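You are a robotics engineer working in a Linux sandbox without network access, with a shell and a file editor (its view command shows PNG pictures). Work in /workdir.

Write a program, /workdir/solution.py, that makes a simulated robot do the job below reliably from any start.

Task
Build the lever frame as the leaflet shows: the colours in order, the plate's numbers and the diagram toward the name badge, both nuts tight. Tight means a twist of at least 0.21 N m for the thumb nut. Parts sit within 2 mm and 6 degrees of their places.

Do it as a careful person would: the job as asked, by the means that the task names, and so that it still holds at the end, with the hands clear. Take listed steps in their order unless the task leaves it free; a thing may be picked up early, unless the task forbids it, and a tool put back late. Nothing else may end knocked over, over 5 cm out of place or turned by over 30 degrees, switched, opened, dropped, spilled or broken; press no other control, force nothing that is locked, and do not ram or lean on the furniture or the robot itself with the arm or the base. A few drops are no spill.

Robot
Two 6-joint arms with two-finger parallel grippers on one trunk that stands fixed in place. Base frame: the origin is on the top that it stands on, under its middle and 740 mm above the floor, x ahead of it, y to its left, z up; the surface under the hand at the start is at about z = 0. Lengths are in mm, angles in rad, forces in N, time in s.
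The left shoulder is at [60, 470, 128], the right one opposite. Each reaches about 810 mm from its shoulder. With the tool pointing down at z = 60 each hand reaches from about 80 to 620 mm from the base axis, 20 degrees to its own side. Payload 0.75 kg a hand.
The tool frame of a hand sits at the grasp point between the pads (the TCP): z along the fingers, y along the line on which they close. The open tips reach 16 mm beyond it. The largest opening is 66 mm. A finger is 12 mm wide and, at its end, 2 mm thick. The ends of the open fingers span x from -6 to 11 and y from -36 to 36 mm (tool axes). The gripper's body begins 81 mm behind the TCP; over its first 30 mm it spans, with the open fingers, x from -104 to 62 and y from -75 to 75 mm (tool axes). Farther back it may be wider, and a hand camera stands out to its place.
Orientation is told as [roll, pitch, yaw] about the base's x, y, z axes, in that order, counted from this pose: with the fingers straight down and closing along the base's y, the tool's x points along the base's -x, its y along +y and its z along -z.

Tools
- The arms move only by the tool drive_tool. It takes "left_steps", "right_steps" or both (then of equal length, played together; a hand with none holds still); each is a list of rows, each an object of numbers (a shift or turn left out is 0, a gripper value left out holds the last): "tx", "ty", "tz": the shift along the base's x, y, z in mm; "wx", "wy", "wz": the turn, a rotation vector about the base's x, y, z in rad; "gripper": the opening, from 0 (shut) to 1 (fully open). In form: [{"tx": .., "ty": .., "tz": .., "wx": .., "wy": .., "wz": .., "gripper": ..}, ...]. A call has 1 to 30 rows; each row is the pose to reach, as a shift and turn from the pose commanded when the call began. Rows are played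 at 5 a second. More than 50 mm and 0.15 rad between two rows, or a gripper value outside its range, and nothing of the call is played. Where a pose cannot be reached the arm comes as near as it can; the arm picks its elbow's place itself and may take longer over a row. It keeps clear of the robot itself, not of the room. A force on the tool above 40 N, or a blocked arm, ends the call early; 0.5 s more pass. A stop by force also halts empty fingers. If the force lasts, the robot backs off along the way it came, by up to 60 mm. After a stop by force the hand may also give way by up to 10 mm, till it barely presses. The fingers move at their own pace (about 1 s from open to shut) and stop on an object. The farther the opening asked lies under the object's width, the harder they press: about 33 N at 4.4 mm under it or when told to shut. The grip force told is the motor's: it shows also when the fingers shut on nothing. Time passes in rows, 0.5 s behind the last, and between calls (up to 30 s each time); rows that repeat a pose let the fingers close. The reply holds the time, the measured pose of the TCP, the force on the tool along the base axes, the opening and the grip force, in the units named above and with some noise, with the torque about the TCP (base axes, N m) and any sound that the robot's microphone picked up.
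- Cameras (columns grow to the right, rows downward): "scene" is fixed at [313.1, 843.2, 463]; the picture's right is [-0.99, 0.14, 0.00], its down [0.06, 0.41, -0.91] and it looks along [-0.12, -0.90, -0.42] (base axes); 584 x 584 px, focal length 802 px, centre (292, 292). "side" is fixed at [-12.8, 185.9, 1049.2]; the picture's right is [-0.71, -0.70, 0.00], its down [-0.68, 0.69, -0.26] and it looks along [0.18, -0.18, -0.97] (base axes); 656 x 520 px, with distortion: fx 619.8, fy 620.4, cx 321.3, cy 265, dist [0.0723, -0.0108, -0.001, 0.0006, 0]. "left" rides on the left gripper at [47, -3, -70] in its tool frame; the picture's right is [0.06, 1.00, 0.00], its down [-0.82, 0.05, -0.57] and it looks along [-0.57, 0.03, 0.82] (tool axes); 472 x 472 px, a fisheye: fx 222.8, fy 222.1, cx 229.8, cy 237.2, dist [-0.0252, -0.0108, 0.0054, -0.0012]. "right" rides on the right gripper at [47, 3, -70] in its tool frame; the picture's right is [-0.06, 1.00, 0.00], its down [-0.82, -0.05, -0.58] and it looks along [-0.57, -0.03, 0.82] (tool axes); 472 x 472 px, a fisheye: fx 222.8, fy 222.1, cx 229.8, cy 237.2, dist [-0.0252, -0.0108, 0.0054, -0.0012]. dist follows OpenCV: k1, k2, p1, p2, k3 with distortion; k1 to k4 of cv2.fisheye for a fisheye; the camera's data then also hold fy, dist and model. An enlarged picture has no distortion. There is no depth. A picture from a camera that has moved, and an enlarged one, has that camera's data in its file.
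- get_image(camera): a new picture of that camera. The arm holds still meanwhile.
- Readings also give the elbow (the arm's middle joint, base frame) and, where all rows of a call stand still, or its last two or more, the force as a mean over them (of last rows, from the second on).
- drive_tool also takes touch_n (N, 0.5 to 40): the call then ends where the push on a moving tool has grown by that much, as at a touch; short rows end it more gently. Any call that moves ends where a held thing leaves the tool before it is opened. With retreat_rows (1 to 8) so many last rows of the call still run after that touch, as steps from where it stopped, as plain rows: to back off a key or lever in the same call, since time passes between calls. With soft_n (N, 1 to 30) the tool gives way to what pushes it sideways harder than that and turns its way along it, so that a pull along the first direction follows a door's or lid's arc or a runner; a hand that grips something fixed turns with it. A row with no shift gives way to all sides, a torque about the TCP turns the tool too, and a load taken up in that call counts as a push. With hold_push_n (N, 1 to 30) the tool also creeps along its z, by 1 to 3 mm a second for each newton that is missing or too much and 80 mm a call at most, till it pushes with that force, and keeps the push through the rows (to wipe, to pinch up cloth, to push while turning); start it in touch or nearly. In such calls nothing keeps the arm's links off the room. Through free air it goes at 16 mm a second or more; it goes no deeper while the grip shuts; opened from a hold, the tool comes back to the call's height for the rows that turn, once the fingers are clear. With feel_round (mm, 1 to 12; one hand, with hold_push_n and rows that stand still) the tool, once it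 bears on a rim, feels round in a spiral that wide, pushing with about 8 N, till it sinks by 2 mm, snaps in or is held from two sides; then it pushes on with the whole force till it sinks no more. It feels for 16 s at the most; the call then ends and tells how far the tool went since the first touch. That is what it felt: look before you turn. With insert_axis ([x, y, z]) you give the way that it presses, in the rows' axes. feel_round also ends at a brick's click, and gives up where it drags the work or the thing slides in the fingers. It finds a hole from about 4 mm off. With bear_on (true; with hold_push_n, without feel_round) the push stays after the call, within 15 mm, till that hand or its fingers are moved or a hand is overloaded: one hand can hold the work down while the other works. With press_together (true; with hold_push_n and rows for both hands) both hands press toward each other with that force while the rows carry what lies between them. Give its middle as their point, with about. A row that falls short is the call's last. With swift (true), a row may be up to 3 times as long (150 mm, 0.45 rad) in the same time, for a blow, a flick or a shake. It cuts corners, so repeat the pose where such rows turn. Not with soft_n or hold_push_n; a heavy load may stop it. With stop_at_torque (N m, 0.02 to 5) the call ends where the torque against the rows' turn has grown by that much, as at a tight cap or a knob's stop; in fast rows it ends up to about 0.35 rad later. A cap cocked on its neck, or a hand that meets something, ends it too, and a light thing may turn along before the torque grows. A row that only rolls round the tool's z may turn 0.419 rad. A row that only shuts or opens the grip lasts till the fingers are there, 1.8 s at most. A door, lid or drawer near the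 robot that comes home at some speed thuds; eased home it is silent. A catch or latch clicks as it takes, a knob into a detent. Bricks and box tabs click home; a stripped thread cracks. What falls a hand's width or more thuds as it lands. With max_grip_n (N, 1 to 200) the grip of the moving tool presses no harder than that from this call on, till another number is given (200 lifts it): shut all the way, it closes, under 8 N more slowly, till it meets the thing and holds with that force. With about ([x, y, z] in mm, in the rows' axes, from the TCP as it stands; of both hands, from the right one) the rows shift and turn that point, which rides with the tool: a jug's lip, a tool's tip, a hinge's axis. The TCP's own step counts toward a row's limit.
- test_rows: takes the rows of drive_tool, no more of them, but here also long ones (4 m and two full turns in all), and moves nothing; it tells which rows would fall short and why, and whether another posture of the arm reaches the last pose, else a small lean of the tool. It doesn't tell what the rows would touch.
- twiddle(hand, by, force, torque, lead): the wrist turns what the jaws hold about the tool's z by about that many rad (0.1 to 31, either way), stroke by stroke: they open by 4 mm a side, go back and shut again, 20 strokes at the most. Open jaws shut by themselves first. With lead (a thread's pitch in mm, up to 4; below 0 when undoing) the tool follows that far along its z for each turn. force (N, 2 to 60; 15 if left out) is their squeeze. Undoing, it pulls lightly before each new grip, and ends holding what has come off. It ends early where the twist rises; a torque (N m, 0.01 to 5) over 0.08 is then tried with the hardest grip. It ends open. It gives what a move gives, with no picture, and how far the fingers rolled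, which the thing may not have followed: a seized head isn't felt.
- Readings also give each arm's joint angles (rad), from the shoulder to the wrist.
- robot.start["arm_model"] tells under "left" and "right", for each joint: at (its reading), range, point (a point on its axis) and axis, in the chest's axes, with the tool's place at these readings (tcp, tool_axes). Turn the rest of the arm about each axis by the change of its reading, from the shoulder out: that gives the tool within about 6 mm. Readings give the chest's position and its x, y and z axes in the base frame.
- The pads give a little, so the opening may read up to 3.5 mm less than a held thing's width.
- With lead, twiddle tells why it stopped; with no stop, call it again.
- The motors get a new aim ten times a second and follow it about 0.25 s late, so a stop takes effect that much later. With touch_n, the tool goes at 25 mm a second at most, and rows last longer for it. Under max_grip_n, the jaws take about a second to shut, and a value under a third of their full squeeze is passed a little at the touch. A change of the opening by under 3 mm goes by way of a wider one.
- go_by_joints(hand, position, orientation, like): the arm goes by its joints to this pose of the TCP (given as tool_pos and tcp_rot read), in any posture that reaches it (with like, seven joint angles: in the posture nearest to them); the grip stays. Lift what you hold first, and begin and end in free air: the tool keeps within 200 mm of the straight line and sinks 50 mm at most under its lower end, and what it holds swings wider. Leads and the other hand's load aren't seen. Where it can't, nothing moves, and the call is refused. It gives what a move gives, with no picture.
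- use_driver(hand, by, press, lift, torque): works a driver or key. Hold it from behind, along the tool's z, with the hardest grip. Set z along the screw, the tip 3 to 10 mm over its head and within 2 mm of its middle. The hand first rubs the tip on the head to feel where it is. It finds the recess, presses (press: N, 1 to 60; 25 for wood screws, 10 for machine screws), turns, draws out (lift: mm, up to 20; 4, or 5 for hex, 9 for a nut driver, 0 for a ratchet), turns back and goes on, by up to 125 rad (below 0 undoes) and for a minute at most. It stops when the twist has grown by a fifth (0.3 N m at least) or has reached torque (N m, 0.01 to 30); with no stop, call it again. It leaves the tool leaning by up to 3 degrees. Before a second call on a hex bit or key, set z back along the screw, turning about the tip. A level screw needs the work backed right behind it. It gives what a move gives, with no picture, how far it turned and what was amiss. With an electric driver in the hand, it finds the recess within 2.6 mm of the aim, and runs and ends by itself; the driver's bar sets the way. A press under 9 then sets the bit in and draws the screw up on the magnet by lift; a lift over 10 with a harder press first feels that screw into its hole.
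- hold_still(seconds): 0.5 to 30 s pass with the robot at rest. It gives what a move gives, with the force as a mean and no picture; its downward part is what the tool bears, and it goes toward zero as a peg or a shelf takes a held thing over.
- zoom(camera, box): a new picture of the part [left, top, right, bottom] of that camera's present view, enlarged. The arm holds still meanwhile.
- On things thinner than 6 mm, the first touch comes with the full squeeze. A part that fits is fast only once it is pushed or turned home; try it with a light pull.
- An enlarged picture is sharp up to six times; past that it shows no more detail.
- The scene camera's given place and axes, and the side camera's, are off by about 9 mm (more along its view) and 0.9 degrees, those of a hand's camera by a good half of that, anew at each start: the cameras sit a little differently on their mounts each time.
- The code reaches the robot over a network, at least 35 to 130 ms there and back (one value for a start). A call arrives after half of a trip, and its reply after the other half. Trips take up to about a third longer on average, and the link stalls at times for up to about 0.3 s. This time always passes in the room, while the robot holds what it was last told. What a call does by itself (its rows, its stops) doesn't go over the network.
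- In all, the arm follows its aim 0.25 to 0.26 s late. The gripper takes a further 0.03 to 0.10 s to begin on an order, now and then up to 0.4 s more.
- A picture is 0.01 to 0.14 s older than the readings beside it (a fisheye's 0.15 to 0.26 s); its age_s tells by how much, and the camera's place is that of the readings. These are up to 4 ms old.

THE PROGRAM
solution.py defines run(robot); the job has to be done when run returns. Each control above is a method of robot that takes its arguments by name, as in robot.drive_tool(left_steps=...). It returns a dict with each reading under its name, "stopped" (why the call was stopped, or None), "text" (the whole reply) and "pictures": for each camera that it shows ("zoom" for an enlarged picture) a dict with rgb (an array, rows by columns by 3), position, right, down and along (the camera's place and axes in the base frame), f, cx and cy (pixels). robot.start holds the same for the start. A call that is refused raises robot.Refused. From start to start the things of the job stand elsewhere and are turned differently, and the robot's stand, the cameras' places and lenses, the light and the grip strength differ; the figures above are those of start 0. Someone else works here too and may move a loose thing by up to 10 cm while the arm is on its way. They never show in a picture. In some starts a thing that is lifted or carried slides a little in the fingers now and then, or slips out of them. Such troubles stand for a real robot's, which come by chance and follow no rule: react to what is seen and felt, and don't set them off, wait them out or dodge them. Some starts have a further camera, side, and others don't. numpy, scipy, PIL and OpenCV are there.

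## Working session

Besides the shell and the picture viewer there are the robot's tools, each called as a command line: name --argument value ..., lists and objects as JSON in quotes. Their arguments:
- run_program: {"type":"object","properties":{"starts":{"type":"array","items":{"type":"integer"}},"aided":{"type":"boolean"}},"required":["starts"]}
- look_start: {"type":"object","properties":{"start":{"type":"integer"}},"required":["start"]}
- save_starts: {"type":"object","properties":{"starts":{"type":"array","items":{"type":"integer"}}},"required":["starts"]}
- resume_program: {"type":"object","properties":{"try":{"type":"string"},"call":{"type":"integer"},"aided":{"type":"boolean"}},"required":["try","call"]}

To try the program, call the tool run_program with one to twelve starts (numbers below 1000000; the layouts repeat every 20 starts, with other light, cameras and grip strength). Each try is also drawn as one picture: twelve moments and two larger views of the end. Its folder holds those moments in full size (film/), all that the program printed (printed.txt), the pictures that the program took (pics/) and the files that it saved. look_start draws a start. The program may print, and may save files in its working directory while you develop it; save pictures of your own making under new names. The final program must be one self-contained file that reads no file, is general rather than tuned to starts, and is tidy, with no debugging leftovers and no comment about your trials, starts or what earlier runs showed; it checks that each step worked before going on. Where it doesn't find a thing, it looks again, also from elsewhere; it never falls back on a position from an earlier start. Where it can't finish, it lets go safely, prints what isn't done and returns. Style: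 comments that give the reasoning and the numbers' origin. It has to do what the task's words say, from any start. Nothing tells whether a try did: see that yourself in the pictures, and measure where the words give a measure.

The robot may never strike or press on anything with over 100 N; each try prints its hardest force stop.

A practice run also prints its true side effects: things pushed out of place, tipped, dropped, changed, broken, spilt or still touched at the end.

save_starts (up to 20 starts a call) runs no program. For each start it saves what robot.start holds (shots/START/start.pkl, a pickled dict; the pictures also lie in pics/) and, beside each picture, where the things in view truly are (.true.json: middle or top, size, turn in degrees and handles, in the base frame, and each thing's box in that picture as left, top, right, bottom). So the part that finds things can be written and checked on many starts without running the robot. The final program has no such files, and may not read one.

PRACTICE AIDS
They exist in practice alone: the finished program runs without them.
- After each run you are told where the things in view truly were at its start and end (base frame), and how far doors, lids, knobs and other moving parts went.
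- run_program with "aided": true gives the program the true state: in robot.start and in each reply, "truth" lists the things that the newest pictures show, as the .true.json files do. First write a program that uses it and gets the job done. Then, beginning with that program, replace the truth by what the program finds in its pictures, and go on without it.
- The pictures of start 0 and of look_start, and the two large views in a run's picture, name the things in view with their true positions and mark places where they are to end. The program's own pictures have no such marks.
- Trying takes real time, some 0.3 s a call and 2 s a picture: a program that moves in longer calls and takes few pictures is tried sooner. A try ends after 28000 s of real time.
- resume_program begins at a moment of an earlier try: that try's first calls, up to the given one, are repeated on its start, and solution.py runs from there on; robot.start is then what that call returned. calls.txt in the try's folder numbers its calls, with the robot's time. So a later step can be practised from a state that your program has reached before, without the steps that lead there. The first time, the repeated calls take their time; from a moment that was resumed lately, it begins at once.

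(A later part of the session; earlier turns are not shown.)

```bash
        lookout: how far above and beside that the part is while the camera takes aim."""
        part, at = self.load(arm), self.over(arm, axis)
        for _ in range(6):
            arm.move(at(top + lookout[0], lookout[1]), pace=10)
            self.sight(arm, mark)
            arm.move(at(top + 3), pace=5)
            arm.settle(at(top + 3), 0.5, part.local[:3, 3], turn=0.006 if part.shape is PLATE else 0.015)
            say('over', np.round(xyzw(inverse(self.base.pose @ axis) @ part.pose), 1))
            arm.move(at(top - 8), touching=True, pace=1.5)
            self.sight(arm)
            say('ON', np.round(xyzw(inverse(self.base.pose @ axis) @ part.pose), 1), round(self.height(part) - top, 1))
            if self.height(part) < top - 3:
                return
            arm.move(at(top + 6), touching=True, pace=5)
        raise Trouble(f"the {part.name} does not slip on")

    def pass_ledge(self, arm, axis):
        """Lowers the held part to the plate's height, 5 mm under the ledge; if it catches, stirs it."""
        part, at = self.load(arm), self.over(arm, axis)
        for radius in (0, 1.5, 2.5, 3.5):
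            stir = [at(LEDGE - 3, radius * np.cos(a), radius * np.sin(a)) for a in TWELVE if radius]
            arm.move(*stir, at(PLATE_Z - 2), touching=True, pace=2)
            self.sight(arm)
            say('LEDGE', radius, np.round(xyzw(inverse(self.base.pose @ axis) @ part.pose), 1), round(self.height(part), 1))
            if self.height(part) < LEDGE - 2:
                return
        raise Trouble(f"the {part.name} catches on a stud")

    def stud(self, side):
        """The hand that works at a stud, and the stud's axes: its camera goes on the outer side."""
        arm = self.right if side > 0 else self.left
        return arm, standing(side * STUD_X, ROW_Y, 0, np.pi * (side > 0))

    def put_on_stud(self, part, side):
        arm, stud = self.stud(side)
        self.fetch(arm, part)
        self.travel(arm, self.over(arm, stud)(STUD_TOP + 32, 12))
        # From 20 mm above and 12 mm aside, the camera sees the stud's top past the part.
        self.slip_on(arm, stud, STUD_TOP, apply(stud, (0, 0, STUD_TOP)), (20, 12))

    def set_pillar(self, pillar, side):
        arm, stud = self.stud(side)
        self.put_on_stud(pillar, side)
        self.pass_ledge(arm, stud)
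        arm.move(self.over(arm, stud)(SLAB_TOP - 1), touching=True, pace=4)
        self.let_go(arm, 12, 45)
        self.confirm(arm, pillar, raised(stud, SLAB_TOP), 5)

    def set_plate(self, plate):
        arm, row, top = self.right, standing(0, ROW_Y, 0), SLAB_TOP + LEVER_TOP
        handles = row @ pose((0, 2, 0))         # the middle of the levers' handles and catches
        mark = (STUD_X, ROW_Y, STUD_TOP)
        self.fetch(arm, plate)
        at = self.over(arm, handles)
        self.travel(arm, at(top + 22))
        self.sight(arm, mark)
        self.slip_on(arm, handles, top, mark, (9, 0))
        arm.move(at(top - 35, 0, -1), at(STUD_TOP + 12, 0, -2), touching=True, pace=4)
        self.slip_on(arm, row, STUD_TOP, mark, (8, 0))
        self.pass_ledge(arm, row)
        self.let_go(arm, 12, 95)
        self.confirm(arm, plate, raised(row, PLATE_Z), 3)

    def set_nut(self, nut, side):
        arm, stud = self.stud(side)
        place = inverse(self.base.pose @ stud) @ nut.pose
        if nut.carrier in self.arms or np.linalg.norm(place[:2, 3]) > 5 or place[2, 3] > STUD_TOP - 3:
            self.put_on_stud(nut, side)
            self.let_go(arm, 11, 0)
            z = THREAD_START
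        else:                                   # its thread may have taken, so it is not pulled off
            z = np.clip(place[2, 3], NUT_Z, THREAD_START)
            self.park(self.other(arm))
            above = self.base.pose @ stud @ raised(HOLDS[NUT][0], z + 25)
            self.travel(arm, self.in_the_clear(arm, above, 39), 39)
            arm.move(above, pace=10)
        self.tighten(arm, nut, stud, z + self.confirm(arm, nut, raised(stud, z), 4))

    def tighten(self, arm, nut, stud, z):
        """Runs the nut down with a light grip, which slips when it is home, and then tightens it.

        With a pitch of 1.25 mm it takes some 40 strokes; after every ten the hand takes aim anew."""
        def at(turn, height):
            return self.base.pose @ stud @ standing(0, 0, height, turn) @ hand_at(PAD_X - 0.5, 0, TIPS)

        idle, home = [], False                  # idle: the wrist's own friction, read as a torque
        for _ in range(12):
            tips = aim = max(z, NUT_Z + 4)
            arm.move(at(STROKE, tips), pace=5, grip=39)
            arm.settle(at(STROKE, tips), 0.7)
            if home:
                for turn in np.arange(STROKE, -STROKE, -0.05):      # 0.07 N m a step once it is seated
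                    before = arm.torque
                    arm.twist(at(turn, tips), grip=0 if turn == STROKE else None)
                    say('   t', round(np.degrees(turn)), arm.torque, arm.gap, np.round(xyzw(inverse(at(turn, tips)) @ arm.pose), 1))
                    if (before + arm.torque) / 2 - np.median(idle) > TIGHT:
                        arm.grip(39)
                        arm.move(raised(at(0, tips), 25), pace=10)
                        return self.confirm(arm, nut, raised(stud, NUT_Z), 3)
                home = False
            else:
                for _ in range(10):
                    arm.twist(at(-STROKE, aim), grip=0, squeeze=12)
                    say('   s', arm.torque, arm.gap, np.round(xyzw(inverse(at(-STROKE, tips)) @ arm.pose), 1))
                    if arm.gap < 24:
                        raise Trouble("the nut is not between the fingers")
                    idle.append(arm.torque)
                    home = arm.torque > min(np.median(idle), 0.06) + 0.08
                    if home:
                        break
                    aim += 0.4 * difference(at(-STROKE, tips), arm.pose)[2]
                    arm.twist(at(STROKE, aim), grip=39)
            arm.twist(at(0, aim), grip=39)
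            z += self.confirm(arm, nut, raised(stud, z), 4)
            say('nut z', round(z, 1))
        raise Trouble("the nut does not get tight")

    def take_stock(self):
        if self.base not in self.known:
            self.survey()
        self.find(self.levers)
        self.find([self.diagram, self.plate] + self.pillars + self.nuts)

    def steps(self):
        """What the leaflet shows, in its order: each step's name, its method, the part and its place."""
        steps = [(f"the {lever.name}", self.set_lever, lever, x) for lever, x in zip(self.levers, SOCKET_X)]
        sides = (("left", -1), ("right", 1))
        for parts in (self.pillars, self.nuts):
            parts.sort(key=lambda part: -part.pose[1, 3])
        steps += [(f"the {name} pillar", self.set_pillar, p, side) for p, (name, side) in zip(self.pillars, sides)]
        steps += [("the plate", self.set_plate, self.plate)]
        steps += [(f"the {name} nut", self.set_nut, n, side) for n, (name, side) in zip(self.nuts, sides)]
        return steps + [("the diagram", self.set_diagram, self.diagram)]

    def manage(self, step, *arguments):
        """Tries a step up to six times, and returns whether it worked."""
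        for attempt in range(6):
            try:
                if attempt and arguments:
                    self.recover(arguments[0])
                step(*arguments)
                return True
            except (Trouble, self.robot.Refused) as trouble:
                print("Setback:", trouble)
                say('TROUBLE', trouble, report(self, *arguments[:1]))
        return False

    def withdraw(self):
        """Leaves both hands empty and clear of the work."""
        for arm in self.arms:
            for step in (self.free_hand, self.park):
                self.manage(functools.partial(step, arm))

    def free_hand(self, arm):
        if self.load(arm) and arm.gap > 1.5:
            self.back_off(arm)
            self.set_down(arm, arm)
        elif arm.pose[2, 3] < 150:
            arm.grip(min(arm.gap + 10, WIDEST))
            self.back_off(arm)


def run(robot):
    job = Job(robot)
    stocked = job.manage(job.take_stock)
    steps = job.steps()
    while stocked and steps and job.manage(*steps[0][1:]):
        print("Fitted:", steps.pop(0)[0])
    job.withdraw()
    print("Not done: " + ", ".join(step[0] for step in steps) if steps else "The lever frame is built.")
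E
python3 - <<'E'
import re
def sub(f,a,b):
    s=open(f).read(); assert s.count(a)==1,(f,a,s.count(a)); open(f,'w').write(s.replace(a,b))
sub('src/p6_handle.py','''                self.park(self.other(hand)) if False else None\n''','')
sub('src/p1_geom.py','''def fingers_shape(gap):''','''def column_shape():
    """The robot's own trunk, which it keeps its hands off, but not what they hold."""
    s = Shape(5)
    s.solid(span(50), span(50), (0, 400))
    return s


def fingers_shape(gap):''')
sub('src/p1_geom.py','''PLATE, NUT, DIAGRAM, LEAFLET = plate_shape(), nut_shape(), diagram_shape(), leaflet_shape()''','''PLATE, NUT, DIAGRAM = plate_shape(), nut_shape(), diagram_shape()
LEAFLET, COLUMN = leaflet_shape(), column_shape()''')
sub('src/p1_geom.py','import least_squares, linear_sum_assignment','import least_squares')
s=open('src/p2_vision.py').read(); s=s[:s.index('def search(')]+'''def apart(a, b, shape, by=4):
    """Whether a shape at these two poses is more than one sighting of the same thing."""
    if shape in (PILLAR, NUT):                  # their yaw makes no difference
        a, b = (apply(m, [(0, 0, 0), (0, 0, shape.hull[:, 2].max())]) for m in (a, b))
        return np.abs(a.mean(0) - b.mean(0)).max() > by or abs(unit(a[1] - a[0]) @ unit(b[1] - b[0])) < 0.95
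    step = difference(a, b)
    return np.linalg.norm(step[:3]) > by or np.linalg.norm(step[3:]) > by / 27


def search(view, shape, rests, middle, half, yaws, blockers=NOTHING, most=8, possible=None):
    """Likely poses of the shape anywhere in a square of the table, best first.

    rests: its poses on the spot (how it lies, how high) before it is turned by one of yaws."""
    tile = 50.0                                 # over this width a shape's look hardly changes
    scale = np.linalg.norm(view.camera[:3, 3] - [*middle, 0]) / view.lens["f"]      # mm a pixel
    ticks = np.arange(-tile / 2, tile / 2, max(2.0 * scale, 1.2))
    grid = np.array([(x, y, 0) for x in ticks for y in ticks])
    count = int(np.ceil(2 * half / tile))
    found = []
    for index in np.ndindex(count, count):
        spot = middle + (np.array(index) - (count - 1) / 2) * tile
        for yaw in yaws:
            for rest in rests:
                if shape is PILLAR and tilt_of(rest) < 0.1 and yaw != yaws[0]:
                    continue
                place = standing(*spot, 0, yaw) @ rest
                outline = Outline(view, shape, place, blockers)
                if outline.weights.sum() < 0.15 * len(shape.points):
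                    continue
                misfit = outline.misfit(view, np.c_[grid @ place[:3, :3], 0 * grid], 4, most=90)
                found.append((misfit.min(), pose(grid[misfit.argmin()]) @ place))
    poses = []
    for _, place in sorted(found, key=lambda pair: pair[0]):
        if len(poses) < most and all(apart(place, other, shape, 8) for other in poses):
            if possible is None or possible(place):
                poses.append(place)
    return poses
'''
open('src/p2_vision.py','w').write(s)
f='src/p3_arm.py'
sub(f,'''        return inside.all() and np.linalg.norm(wrist - self.points[1]) < LONGEST_REACH
''','''        reach = np.linalg.norm(wrist - self.points[1])
        if not inside.all() or reach > LONGEST_REACH:
            return False
        if reach > SHORT_REACH:
            return True
        aim = self.forward(joints + self.lead(joints))[0]
        rows = [self.row(raised(aim, z)) for z in (100, -10)]          # 10 mm lower, to be sure
        return "short" not in self.robot.test_rows(**{self.side + "_steps": rows})["text"]

    def row(self, aim):
        return dict(zip(("tx", "ty", "tz", "wx", "wy", "wz"), difference(aim, self.aim).tolist()))
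''')
sub(f,'''            rows = [dict(zip(("tx", "ty", "tz", "wx", "wy", "wz"), difference(aim, self.aim).tolist()))
                    for aim in some]
''','''            rows = [self.row(aim) for aim in some]
''')
sub(f,'''POINTING_DOWN = np''','''SHORT_REACH = 240.0             # folded up further, the hand may meet its own upper arm
POINTING_DOWN = np''')
sub(f,'''        self.goal = self.joints         # where''','''        self.usual_sag = self.sag
        self.goal = self.joints         # where''')
sub(f,'''        self.sag = self.sag - self.lead(self.joints)
''','''        self.sag = self.usual_sag = self.sag - self.lead(self.joints)
''')
sub(f,'''-FRICTION_LAG, FRICTION_LAG)
''','''-FRICTION_LAG, FRICTION_LAG)
        # No joint sags by 1 degree more than usual: that much is an error in the aim as noted here.
        excess = self.sag - np.clip(self.sag, self.usual_sag - 0.017, self.usual_sag + 0.017)
        if excess.any():
            self.sag = self.sag - excess
            self.aim = self.forward(self.goal + self.lead(self.goal) - learned)[0]
''')
sub(f,'''and the worst sighting's misfit, in sigmas.''','''and each sighting's misfit, in sigmas.''')
sub(f,'''reshape(-1, 6), axis=1).max()''','''reshape(-1, 6), axis=1)''')
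sub(f,'''            self.aim = self.forward(self.goal + self.lead(self.goal) - learned)[0]''','''            self.aim = self.forward(self.solve(self.aim, self.joints) - excess)[0]''')
E
tail -c 50 src/p3_arm.py
```

```text
.fun[:6 * len(sightings)].reshape(-1, 6), axis=1)
```

```bash
cd /workdir && ls . src && wc -l src/*.py && cat build.py && cat src/hooks.py
```

```text
.:
b1.py
b2.py
b3.py
b4.py
b5.py
base_fit.pkl
build.py
bundle.py
dev.py
fitbase.py
fitbase2.py
fitfing.py
fitkin.py
fitlever.py
lib0.py
mont.py
obs0.5.pkl
obs0.pkl
pics
poses_v.pkl
runs
shots
solution.py
src
src_old1
src_old2
start0
starts.txt
t1.py
t10.py
t11.py
t12.py
t13.py
t14.py
t15.py
t2.py
t20.py
t21.py
t22.py
t23.py
t24.py
t3.py
t4.py
t5.py
t6.py
t7.py
t8.py
t9.py
t_paint.py
v
vis0.py

src:
dev_a.py
dev_b.py
dev_c.py
dev_close.py
dev_lever.py
dev_settle.py
dev_small.py
dev_survey.py
hooks.py
p1_geom.py
p2_vision.py
p3_arm.py
p4_bench.py
p5_watch.py
p6_handle.py
p7_steps.py
    41 src/dev_a.py
    16 src/dev_b.py
    43 src/dev_c.py
    29 src/dev_close.py
    37 src/dev_lever.py
    14 src/dev_settle.py
    11 src/dev_small.py
    18 src/dev_survey.py
    89 src/hooks.py
   354 src/p1_geom.py
   221 src/p2_vision.py
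   284 src/p3_arm.py
   120 src/p4_bench.py
   296 src/p5_watch.py
   183 src/p6_handle.py
   236 src/p7_steps.py
  1992 total
"""python3 build.py            -> final solution.py
   python3 build.py X [ckpt]   -> dev build with hooks + src/dev_X.py (ckpt: a pickle to embed as CKPT)"""
import sys,glob,base64,zlib
parts=[open(f).read() for f in sorted(glob.glob('/workdir/src/p[0-9]*.py'))]
if len(sys.argv)>1:
    parts.append(open('/workdir/src/hooks.py').read())
    if len(sys.argv)>2: parts.append('CKPT=%r\n'%base64.b64encode(zlib.compress(open(sys.argv[2],'rb').read())))
    parts.append(open(f'/workdir/src/dev_{sys.argv[1]}.py').read())
src='\n'.join(parts); compile(src,'solution.py','exec'); open('/workdir/solution.py','w').write(src); print(len(src.splitlines()),'lines')
# ---- development hooks ----
import pickle, base64, zlib, time, os, traceback
np.set_printoptions(precision=2, suppress=True, linewidth=170)
LOG = dict(fits=[], moves=[], looks=[], truth=[], notes=[], replies=[], pics=[])
class Spy:
    def __init__(s, robot, n=0):
        s.r, s.n, s.start, s.Refused, s.t, s.truth = robot, n, robot.start, robot.Refused, 0, {}
        s.see(robot.start)
    def see(s, out):
        s.t = out.get('time', s.t)
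        tr = out.get('truth')
        if tr:
            LOG['truth'].append((s.n, tr))
    def __getattr__(s, name):
        if name.startswith('__'): raise AttributeError(name)
        def call(**k):
            out = getattr(s.r, name)(**k); s.n += 1; s.see(out)
            for c, p in (out.get('pictures') or {}).items(): p['call'] = s.n; p['cam'] = c; LOG['pics'].append(s.n)
            if name not in ('zoom', 'get_image'):
                LOG['replies'].append((s.n, name, {a: b for a, b in k.items() if 'steps' not in a}, {a: b for a, b in out.items() if a not in ('pictures', 'truth', 'arm_model')}))
            return out
        return call
SPY = [None]
def shape_name(shape):
    return next((k for k, v in globals().items() if v is shape), None) or shape
def light(v):
    return ({k: x for k, x in v.lens.items() if k != 'rgb'}, v.camera, v.blockers)
_fit = fit
def fit(views, shape, guess, spread, blockers=NOTHING, pivot=(0, 0, 0), starts=4):
    f = _fit(views, shape, guess, spread, blockers, pivot, starts)
    name = shape_name(shape)
    LOG['fits'].append(dict(views=[light(v) for v in views], shape=name if isinstance(name, str) else dict(name.__dict__), guess=guess, spread=spread, blockers=blockers, pivot=pivot, starts=starts,
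                            pose=f.pose, support=f.support, count=f.count, information=f.information, n=SPY[0].n))
    return f
_move = Arm.move
def move(self, *a, **k):
    before = self.joints
    try: return _move(self, *a, **k)
    finally: LOG['moves'].append(dict(n=SPY[0].n, side=self.side, before=before, goal=self.goal, joints=self.joints, aim=self.solve(self.aim, self.joints), heading=self.heading, sag=self.sag, k=k,
                                      off=difference(self.pose, self.forward(self.goal + self.offsets)[0]), tool=self.pose))
Arm.move = move
_look = Arm.look
def look(self, points=None):
    v = _look(self, points)
    LOG['looks'].append(dict(n=SPY[0].n, side=self.side, view=light(v), joints=self.joints, gap=self.gap, tool=self.pose, mount=self.mount, offsets=self.offsets))
    return v
Arm.look = look
def freeze(o):
    if isinstance(o, Spy): return ('@spy',)
    if isinstance(o, Shape): return ('@shape', shape_name(o))
    if isinstance(o, dict): return {k: freeze(v) for k, v in o.items()}
    if isinstance(o, list): return [freeze(v) for v in o]
    if type(o).__name__ in ('Arm', 'Job', 'Part', 'Fit'): return ('@obj', type(o).__name__, id(o), freeze(o.__dict__))
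    if isinstance(o, np.ndarray) and o.dtype == np.uint8: return np.zeros_like(o)
    return o
def thaw(o, seen):
    if isinstance(o, tuple) and o and isinstance(o[0], str) and o[0][:1] == '@':
        if o[0] == '@spy': return SPY[0]
        if o[0] == '@shape': return globals()[o[1]]
        if o[2] not in seen:
            seen[o[2]] = x = object.__new__(globals()[o[1]]); x.__dict__.update(thaw(o[3], seen))
        return seen[o[2]]
    if isinstance(o, dict): return {k: thaw(v, seen) for k, v in o.items()}
    if isinstance(o, list): return [thaw(v, seen) for v in o]
    return o
def checkpoint(job, name):
    SPY[0].hold_still(seconds=0.5)
    pickle.dump((SPY[0].n, freeze(job)), open(f'ck_{name}.pkl', 'wb')); print('checkpoint', name, 'call', SPY[0].n, 't', SPY[0].t)
def restore():
    SPY[0].n, state = pickle.loads(zlib.decompress(base64.b64decode(CKPT)))
    job = thaw(state, {}); JOB.append(job)
    for a in (job.left, job.right):
        if not hasattr(a, 'drag'): a.drag = np.zeros(6); h = a.heading; a.heading = 0 * h; s = a.sag; a.sag = 0 * s; a.sag = s - a.lead(a.joints); a.heading = h
    return job
def say(*a): print(f'[{SPY[0].n} {SPY[0].t:.0f}s]', ' '.join(str(x) for x in a).replace('np.float64', '').replace('  ', ' ').replace('  ', ' '))
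def xyzw(m): return np.r_[m[:3, 3], np.degrees(turn_of(m))]
JOB = []
_init = Bench.__init__
def init(self, robot): JOB.append(self); _init(self, robot)
Bench.__init__ = init
_run = globals().get('run')
def run(robot):
    SPY[0] = Spy(robot); t = time.time()
    try: experiment(SPY[0])
    except Exception:
        traceback.print_exc(limit=-3, file=__import__('sys').stdout)
        if JOB: pickle.dump((SPY[0].n, freeze(JOB[-1])), open('ck_fail.pkl', 'wb'))
    finally:
        pickle.dump(LOG, open('log.pkl', 'wb')); print('calls', SPY[0].n, 'time', SPY[0].t, 'real', round(time.time() - t))
```

```bash
cd /workdir && cat src/p0*.py src/p1_geom.py
```

```text
import functools

import cv2
import numpy as np
from scipy.optimize import least_squares
from scipy.sparse.csgraph import dijkstra

# ----------------------------------------------------------------------------------------------
# Poses (4 x 4 matrices, mm)
# ----------------------------------------------------------------------------------------------


def unit(v):
    return v / np.linalg.norm(v, axis=-1, keepdims=True)


def pose(shift=(0, 0, 0), turn=(0, 0, 0)):
    """A turn (rotation vector) followed by a shift."""
    m = np.eye(4)
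    m[:3, :3] = cv2.Rodrigues(np.array(turn, float))[0]
    m[:3, 3] = shift
    return m


def standing(x, y, z, yaw=0.0):
    return pose((x, y, z), (0, 0, yaw))


def inverse(m):
    out = np.eye(4)
    out[:3, :3] = m[:3, :3].T
    out[:3, 3] = -m[:3, :3].T @ m[:3, 3]
    return out


def apply(m, points):
    return np.asarray(points, float) @ m[:3, :3].T + m[:3, 3]


def turn_of(m):
    r = m[:3, :3]
    axis = np.array([r[2, 1] - r[1, 2], r[0, 2] - r[2, 0], r[1, 0] - r[0, 1]]) / 2
    sine, cosine = np.linalg.norm(axis), (np.trace(r) - 1) / 2
    if cosine < -0.99:
        return cv2.Rodrigues(np.ascontiguousarray(r))[0].ravel()
    return axis * np.arctan2(sine, cosine) / sine if sine > 1e-12 else axis


def difference(a, b):
    """The shift and the turn, in outer axes, that lead from pose b to pose a."""
    return np.r_[a[:3, 3] - b[:3, 3], turn_of(a @ inverse(b))]


def moved(m, step):
    """The inverse of difference: pose m shifted, and turned about its own origin."""
    out = pose(turn=step[3:]) @ m
    out[:3, 3] = m[:3, 3] + step[:3]
    return out


def raised(m, height):
    return pose((0, 0, height)) @ m


def yaw_of(m):
    return np.arctan2(m[1, 0], m[0, 0])


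def tilt_of(m):
    return np.arccos(np.clip(m[2, 2], -1, 1))


def wrap(angle, period=2 * np.pi):
    return (angle + period / 2) % period - period / 2


def from_axes(x, y, z, origin):
    u, _, v = np.linalg.svd(np.array([x, y, z], float).T)
    m = pose(origin)
    m[:3, :3] = u @ v
    return m


# ----------------------------------------------------------------------------------------------
# Shapes: the edges that a camera sees of a thing, and the solids that hide what lies behind it
# ----------------------------------------------------------------------------------------------

class Shape:
    def __init__(self, spacing):
        self.spacing = spacing                 # mm between two samples on an edge
        self.points = np.zeros((0, 3))
        self.tangents = np.zeros((0, 3))
        self.tubes = []                        # round bodies, whose outline depends on the view
        self.solids = np.zeros((0, 6, 4))      # six planes each; inside, n . p + d < 0
        self.hull = np.zeros((0, 3))           # points on the solids' edges, to measure clearance

    def add(self, points, tangents):
        self.points = np.vstack([self.points, points])
        self.tangents = np.vstack([self.tangents, tangents])

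    def edge(self, a, b, sparse=1):
        a, b = np.array(a, float), np.array(b, float)
        length = np.linalg.norm(b - a)
        n = max(1, round(length / self.spacing / sparse))
        end = min(0.2, 1.0 / length)           # corners are blurred, so samples keep off them
        t = end + (1 - 2 * end) * (np.arange(n) + 0.5) / n
        self.add(a + t[:, None] * (b - a), np.tile((b - a) / length, (n, 1)))

    def rectangle(self, x, y, z, sparse=1):
        for i in (0, 1):
            self.edge((x[0], y[i], z), (x[1], y[i], z), sparse)
            self.edge((x[i], y[0], z), (x[i], y[1], z), sparse)

    def posts(self, x, y, z):
        for a in x:
            for b in y:
                self.edge((a, b, z[0]), (a, b, z[1]))

    def solid(self, x, y, z, x_top=None, y_top=None):
        """A box, or a tapering one if its far end spans x_top and y_top."""
        planes = [(0, 0, -1, z[0]), (0, 0, 1, -z[1])]
        for axis, low, high in ((0, x, x_top or x), (1, y, y_top or y)):
            for i, sign in ((0, -1), (1, 1)):
                slope = (high[i] - low[i]) / (z[1] - z[0])
                plane = np.array([0, 0, -slope, slope * z[0] - low[i]])
                plane[axis] = 1
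                planes.append(sign * plane / np.hypot(1, slope))
        self.solids = np.concatenate([self.solids, [planes]])
        ends = ((x, y, z[0]), (x_top or x, y_top or y, z[1]))
        ends = np.array([[(u[i], v[j], w) for i, j in ((0, 0), (0, 1), (1, 1), (1, 0))] for u, v, w in ends])
        for a, b in zip(np.vstack([*ends, ends[0]]), np.vstack([*np.roll(ends, 1, 1), ends[1]])):
            self.hull = np.vstack([self.hull, np.linspace(a, b, 2 + int(np.linalg.norm(b - a) / 15))])
        self.hull = np.unique(self.hull.round(3), axis=0)

    def box(self, x, y, z, foot=True, sparse=1):
        self.rectangle(x, y, z[1], sparse)
        self.posts(x, y, z)
        if foot:
            self.rectangle(x, y, z[0], sparse)
        self.solid(x, y, z)

    def ring(self, x, y, z, radius):
        n = max(12, round(2 * np.pi * radius / self.spacing))
        a = np.arange(n) * 2 * np.pi / n
        out = np.c_[np.cos(a), np.sin(a), 0 * a]
        self.add([x, y, z] + radius * out, np.c_[-out[:, 1], out[:, 0], 0 * a])

    def round_solid(self, x, y, z, radius):
        """Squares with their corners on the circle stand in for a cylinder."""
        for a in np.arange(4) * np.pi / 8:
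            square = Shape(1)
            side = (-0.707 * radius, 0.707 * radius)
            square.solid(side, side, z)
            self.solids = np.concatenate([self.solids, square.solids_at(standing(x, y, 0, a))])
            self.hull = np.vstack([self.hull, apply(standing(x, y, 0, a), square.hull)])

    def tube(self, x, y, z, radius):
        self.tubes.append((x, y, z, radius))

    def solids_at(self, place):
        return self.solids @ inverse(place)

    def samples(self, eye):
        """Points on the edges and the edges' directions, for an eye at this place."""
        points, tangents = [self.points], [self.tangents]
        for x, y, z, radius in self.tubes:
            away = max(np.hypot(eye[0] - x, eye[1] - y), 1e-6)
            if away < 1.3 * radius:
                away = np.nan                  # seen end-on, a tube has no sides
            n = max(2, round((z[1] - z[0]) / self.spacing))
            heights = z[0] + (z[1] - z[0]) * (np.arange(n) + 0.5) / n
            for sign in (-1, 1):
                a = np.arctan2(eye[1] - y, eye[0] - x) + sign * np.arccos(radius / away)
                spot = np.tile([x + radius * np.cos(a), y + radius * np.sin(a)], (n, 1))
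                points.append(np.c_[spot, heights])
                tangents.append(np.tile([0.0, 0.0, 1.0], (n, 1)))
        return np.vstack(points), np.vstack(tangents)


def hidden(eye, points, solids):
    """Which points lie behind a solid. Solids shrink by 0.15 mm so as not to hide their own edges."""
    if not len(solids):
        return np.zeros(len(points), bool)
    start = (solids[..., :3] @ eye + solids[..., 3] + 0.15)[..., None]
    rate = solids[..., :3] @ (points - eye).T
    t = -start / np.where(np.abs(rate) < 1e-9, 1e-9, rate)
    enters = np.where(rate < 0, t, 0).max(1)
    leaves = np.where(rate >= 0, t, 1).min(1)
    return (enters < leaves).any(0)


def clearance(shape, place, other, other_place):
    """The gap between two shapes; below zero they cut into each other."""
    between = inverse(other_place) @ place
    gaps = []
    for points, body in ((apply(between, shape.hull), other), (apply(inverse(between), other.hull), shape)):
        # Only the points nearest to the box round the body can matter.
        out = np.maximum(body.hull.min(0) - points, points - body.hull.max(0)).max(1)
        near = points[out < 30]
        if not len(near):
            gaps.append(out.min())
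        else:
            beyond = body.solids[..., :3] @ near.T + body.solids[..., 3:]
            gaps.append((np.linalg.norm(beyond.clip(0), axis=1) + beyond.max(1).clip(max=0)).min())
    return min(gaps)


def span(half, middle=0.0):
    return (middle - half, middle + half)


# The kit, measured in enlarged pictures. Every part has its origin under its middle, x along the
# row of levers (from number 1 to number 6), y away from the name badge and z up.
SLAB_TOP, GRID_TOP, GROOVE_TOP, STUD_TOP = 18.0, 30.0, 32.0, 72.0
ROW_Y, GROOVE_Y, STUD_X = -18.0, 44.0, 122.0
SOCKET_X = [30.0 * (i - 2.5) for i in range(6)]
BLOCK_TOP, STEM_TOP, LEVER_TOP = 34.8, 93.0, 121.0
PILLAR_TOP, PLATE_TOP, NUT_TOP, DIAGRAM_TOP = 34.5, 5.0, 14.0, 108.0
BOARD_TOP, PLATE_REST = 6.0, 18.0


def base_shape():
    s = Shape(5)
    # The slab's edges are rounded, which takes 0.5 mm off its outline.
    s.box(span(144.4), span(59.5), (0, SLAB_TOP - 0.4), foot=False, sparse=2)
    s.rectangle(span(144.9), span(60), 0.3, sparse=2)
    x, y, inner, z = span(94), span(28, ROW_Y), span(22.3, ROW_Y), (SLAB_TOP - 1, GRID_TOP)
    s.rectangle(x, y, GRID_TOP)
    s.rectangle(x, y, SLAB_TOP, sparse=2)
    s.solid(x, (y[0], inner[0]), z)
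    s.solid(x, (inner[1], y[1]), z)
    bars = [x[0]]
    for middle in SOCKET_X:
        s.rectangle(span(9.33, middle), inner, GRID_TOP)
        bars += span(9.33, middle)
    for bar in zip(bars[::2], bars[1::2] + [x[1]]):
        s.solid(bar, y, z)
    x, y, z = span(87.9), span(12, GROOVE_Y), (SLAB_TOP - 1, GROOVE_TOP)
    inner_x, inner_y = span(80.4), span(6.4, GROOVE_Y)
    s.rectangle(x, y, GROOVE_TOP, sparse=1.5)
    s.rectangle(inner_x, inner_y, GROOVE_TOP)
    s.solid(x, (y[0], inner_y[0]), z)
    s.solid(x, (inner_y[1], y[1]), z)
    s.solid((x[0], inner_x[0]), y, z)
    s.solid((inner_x[1], x[1]), y, z)
    for x in (-STUD_X, STUD_X):
        s.tube(x, ROW_Y, (SLAB_TOP + 6, STUD_TOP - 2), 3.95)
        s.ring(x, ROW_Y, STUD_TOP - 0.1, 2.96)
        s.round_solid(x, ROW_Y, (SLAB_TOP, STUD_TOP - 1.5), 3.95)
    return s


def lever_shape():
    s = Shape(2)
    s.box(span(8.9), span(21.8), (0.5, BLOCK_TOP))
    low, high, z = (-8.0, 4.0), (-6.5, 2.5), (BLOCK_TOP, STEM_TOP)
    for x in span(2.95):
        for i in (0, 1):
            s.edge((x, low[i], z[0]), (x, high[i], z[1]), sparse=2)
    s.solid(span(2.95), low, z, y_top=high)
    s.tube(0, -2, (STEM_TOP + 6, LEVER_TOP - 6), 3.1)
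    s.solid(span(2.3), (-4.3, 8), (STEM_TOP, LEVER_TOP))               # the handle and its catch
    return s


def pillar_shape():
    s = Shape(1.5)
    s.ring(0, 0, PILLAR_TOP - 0.3, 8.9)
    s.ring(0, 0, PILLAR_TOP - 0.3, 4.65)
    s.ring(0, 0, 0.3, 8.95)
    s.tube(0, 0, (2, PILLAR_TOP - 2), 8.95)
    s.round_solid(0, 0, (0.3, PILLAR_TOP - 0.3), 8.9)
    return s


def plate_shape():
    s = Shape(4)
    s.box(span(135.85), span(24.8), (0, PLATE_TOP), sparse=2)
    for x in SOCKET_X:
        s.rectangle(span(5.15, x), span(11.95), PLATE_TOP)
    for x in (-STUD_X, STUD_X):
        s.ring(x, 0, PLATE_TOP, 4.75)
    s.rectangle(span(95), (-24, -14), PLATE_TOP + 0.5, sparse=2)        # the strip of numbers
    return s


def nut_shape():
    """Twelve flats, 29 mm across, two of them facing along y; under them is a narrow collar."""
    s = Shape(2)
    for a in (np.arange(12) + 0.5) * np.pi / 6:
        for z in (4.5, NUT_TOP - 0.3):
            s.edge(*[(15 * np.cos(b), 15 * np.sin(b), z) for b in (a, a + np.pi / 6)])
    s.ring(0, 0, NUT_TOP - 0.3, 4.35)
    s.round_solid(0, 0, (4.5, NUT_TOP - 0.3), 14.5)
    return s


def diagram_shape():
    """A thin panel on a thicker foot, with a light card on its face."""
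    s = Shape(5)
    s.box(span(79.2), span(2.45), (16, DIAGRAM_TOP), foot=False)
    s.box(span(79.9), span(5.9), (0, 16), sparse=2)
    for x in span(75):
        s.edge((x, -2.5, 18.6), (x, -2.5, 104))
    for z in (18.6, 104):
        s.edge((-75, -2.5, z), (75, -2.5, z))
    return s


def leaflet_shape():
    """In the robot's axes: it leans back behind the work, and is only ever in the way."""
    s = Shape(5)
    s.solid((390, 600), (-180, 280), (0, 266), x_top=(582, 600))
    return s


def column_shape():
    """The robot's own trunk, which it keeps its hands off, but not what they hold."""
    s = Shape(5)
    s.solid(span(50), span(50), (0, 400))
    return s


def fingers_shape(gap):
    """In tool axes. The tips are 10 mm wide, lie 3.7 mm toward the camera and meet first."""
    s = Shape(1.2)
    for sign in (-1, 1):
        def y(out):
            return sign * (gap / 2 + out)
        s.edge((8.8, y(0), 16), (-1.4, y(0), 16))
        s.edge((8.8, y(1.2), 16), (15.5, y(11.5), -14), sparse=1.3)
        s.edge((-1.4, y(0), 16), (-15.7, y(3.9), -24), sparse=1.8)
        # The solids are a little larger than the fingers, whose blurred rim misleads as well.
        s.solid((-22, 21), sorted((y(4), y(22))), (-34, 17), (-2, 9.4), sorted((y(-0.6), y(1.8))))
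        s.solid((-32, 27), sorted((y(4), y(34))), (-90, -30))
    s.solid((-42, 28), span(80), (-120, -80))
    return s


@functools.cache
def hand_shape(gap):
    """The whole hand, as the fixed cameras show it: fingers, rail, fisheye and a second camera."""
    s = fingers_shape(gap)
    s.solid((30, 66), span(14), (-92, -62))
    s.solid((-108, -30), span(27), (-140, -93))
    s.solid(span(35), span(35), (-200, -120))
    return s


BASE, LEVER, PILLAR = base_shape(), lever_shape(), pillar_shape()
PLATE, NUT, DIAGRAM = plate_shape(), nut_shape(), diagram_shape()
LEAFLET, COLUMN = leaflet_shape(), column_shape()
NOTHING = np.zeros((0, 6, 4))
cat: 'src/p0*.py': No such file or directory
```

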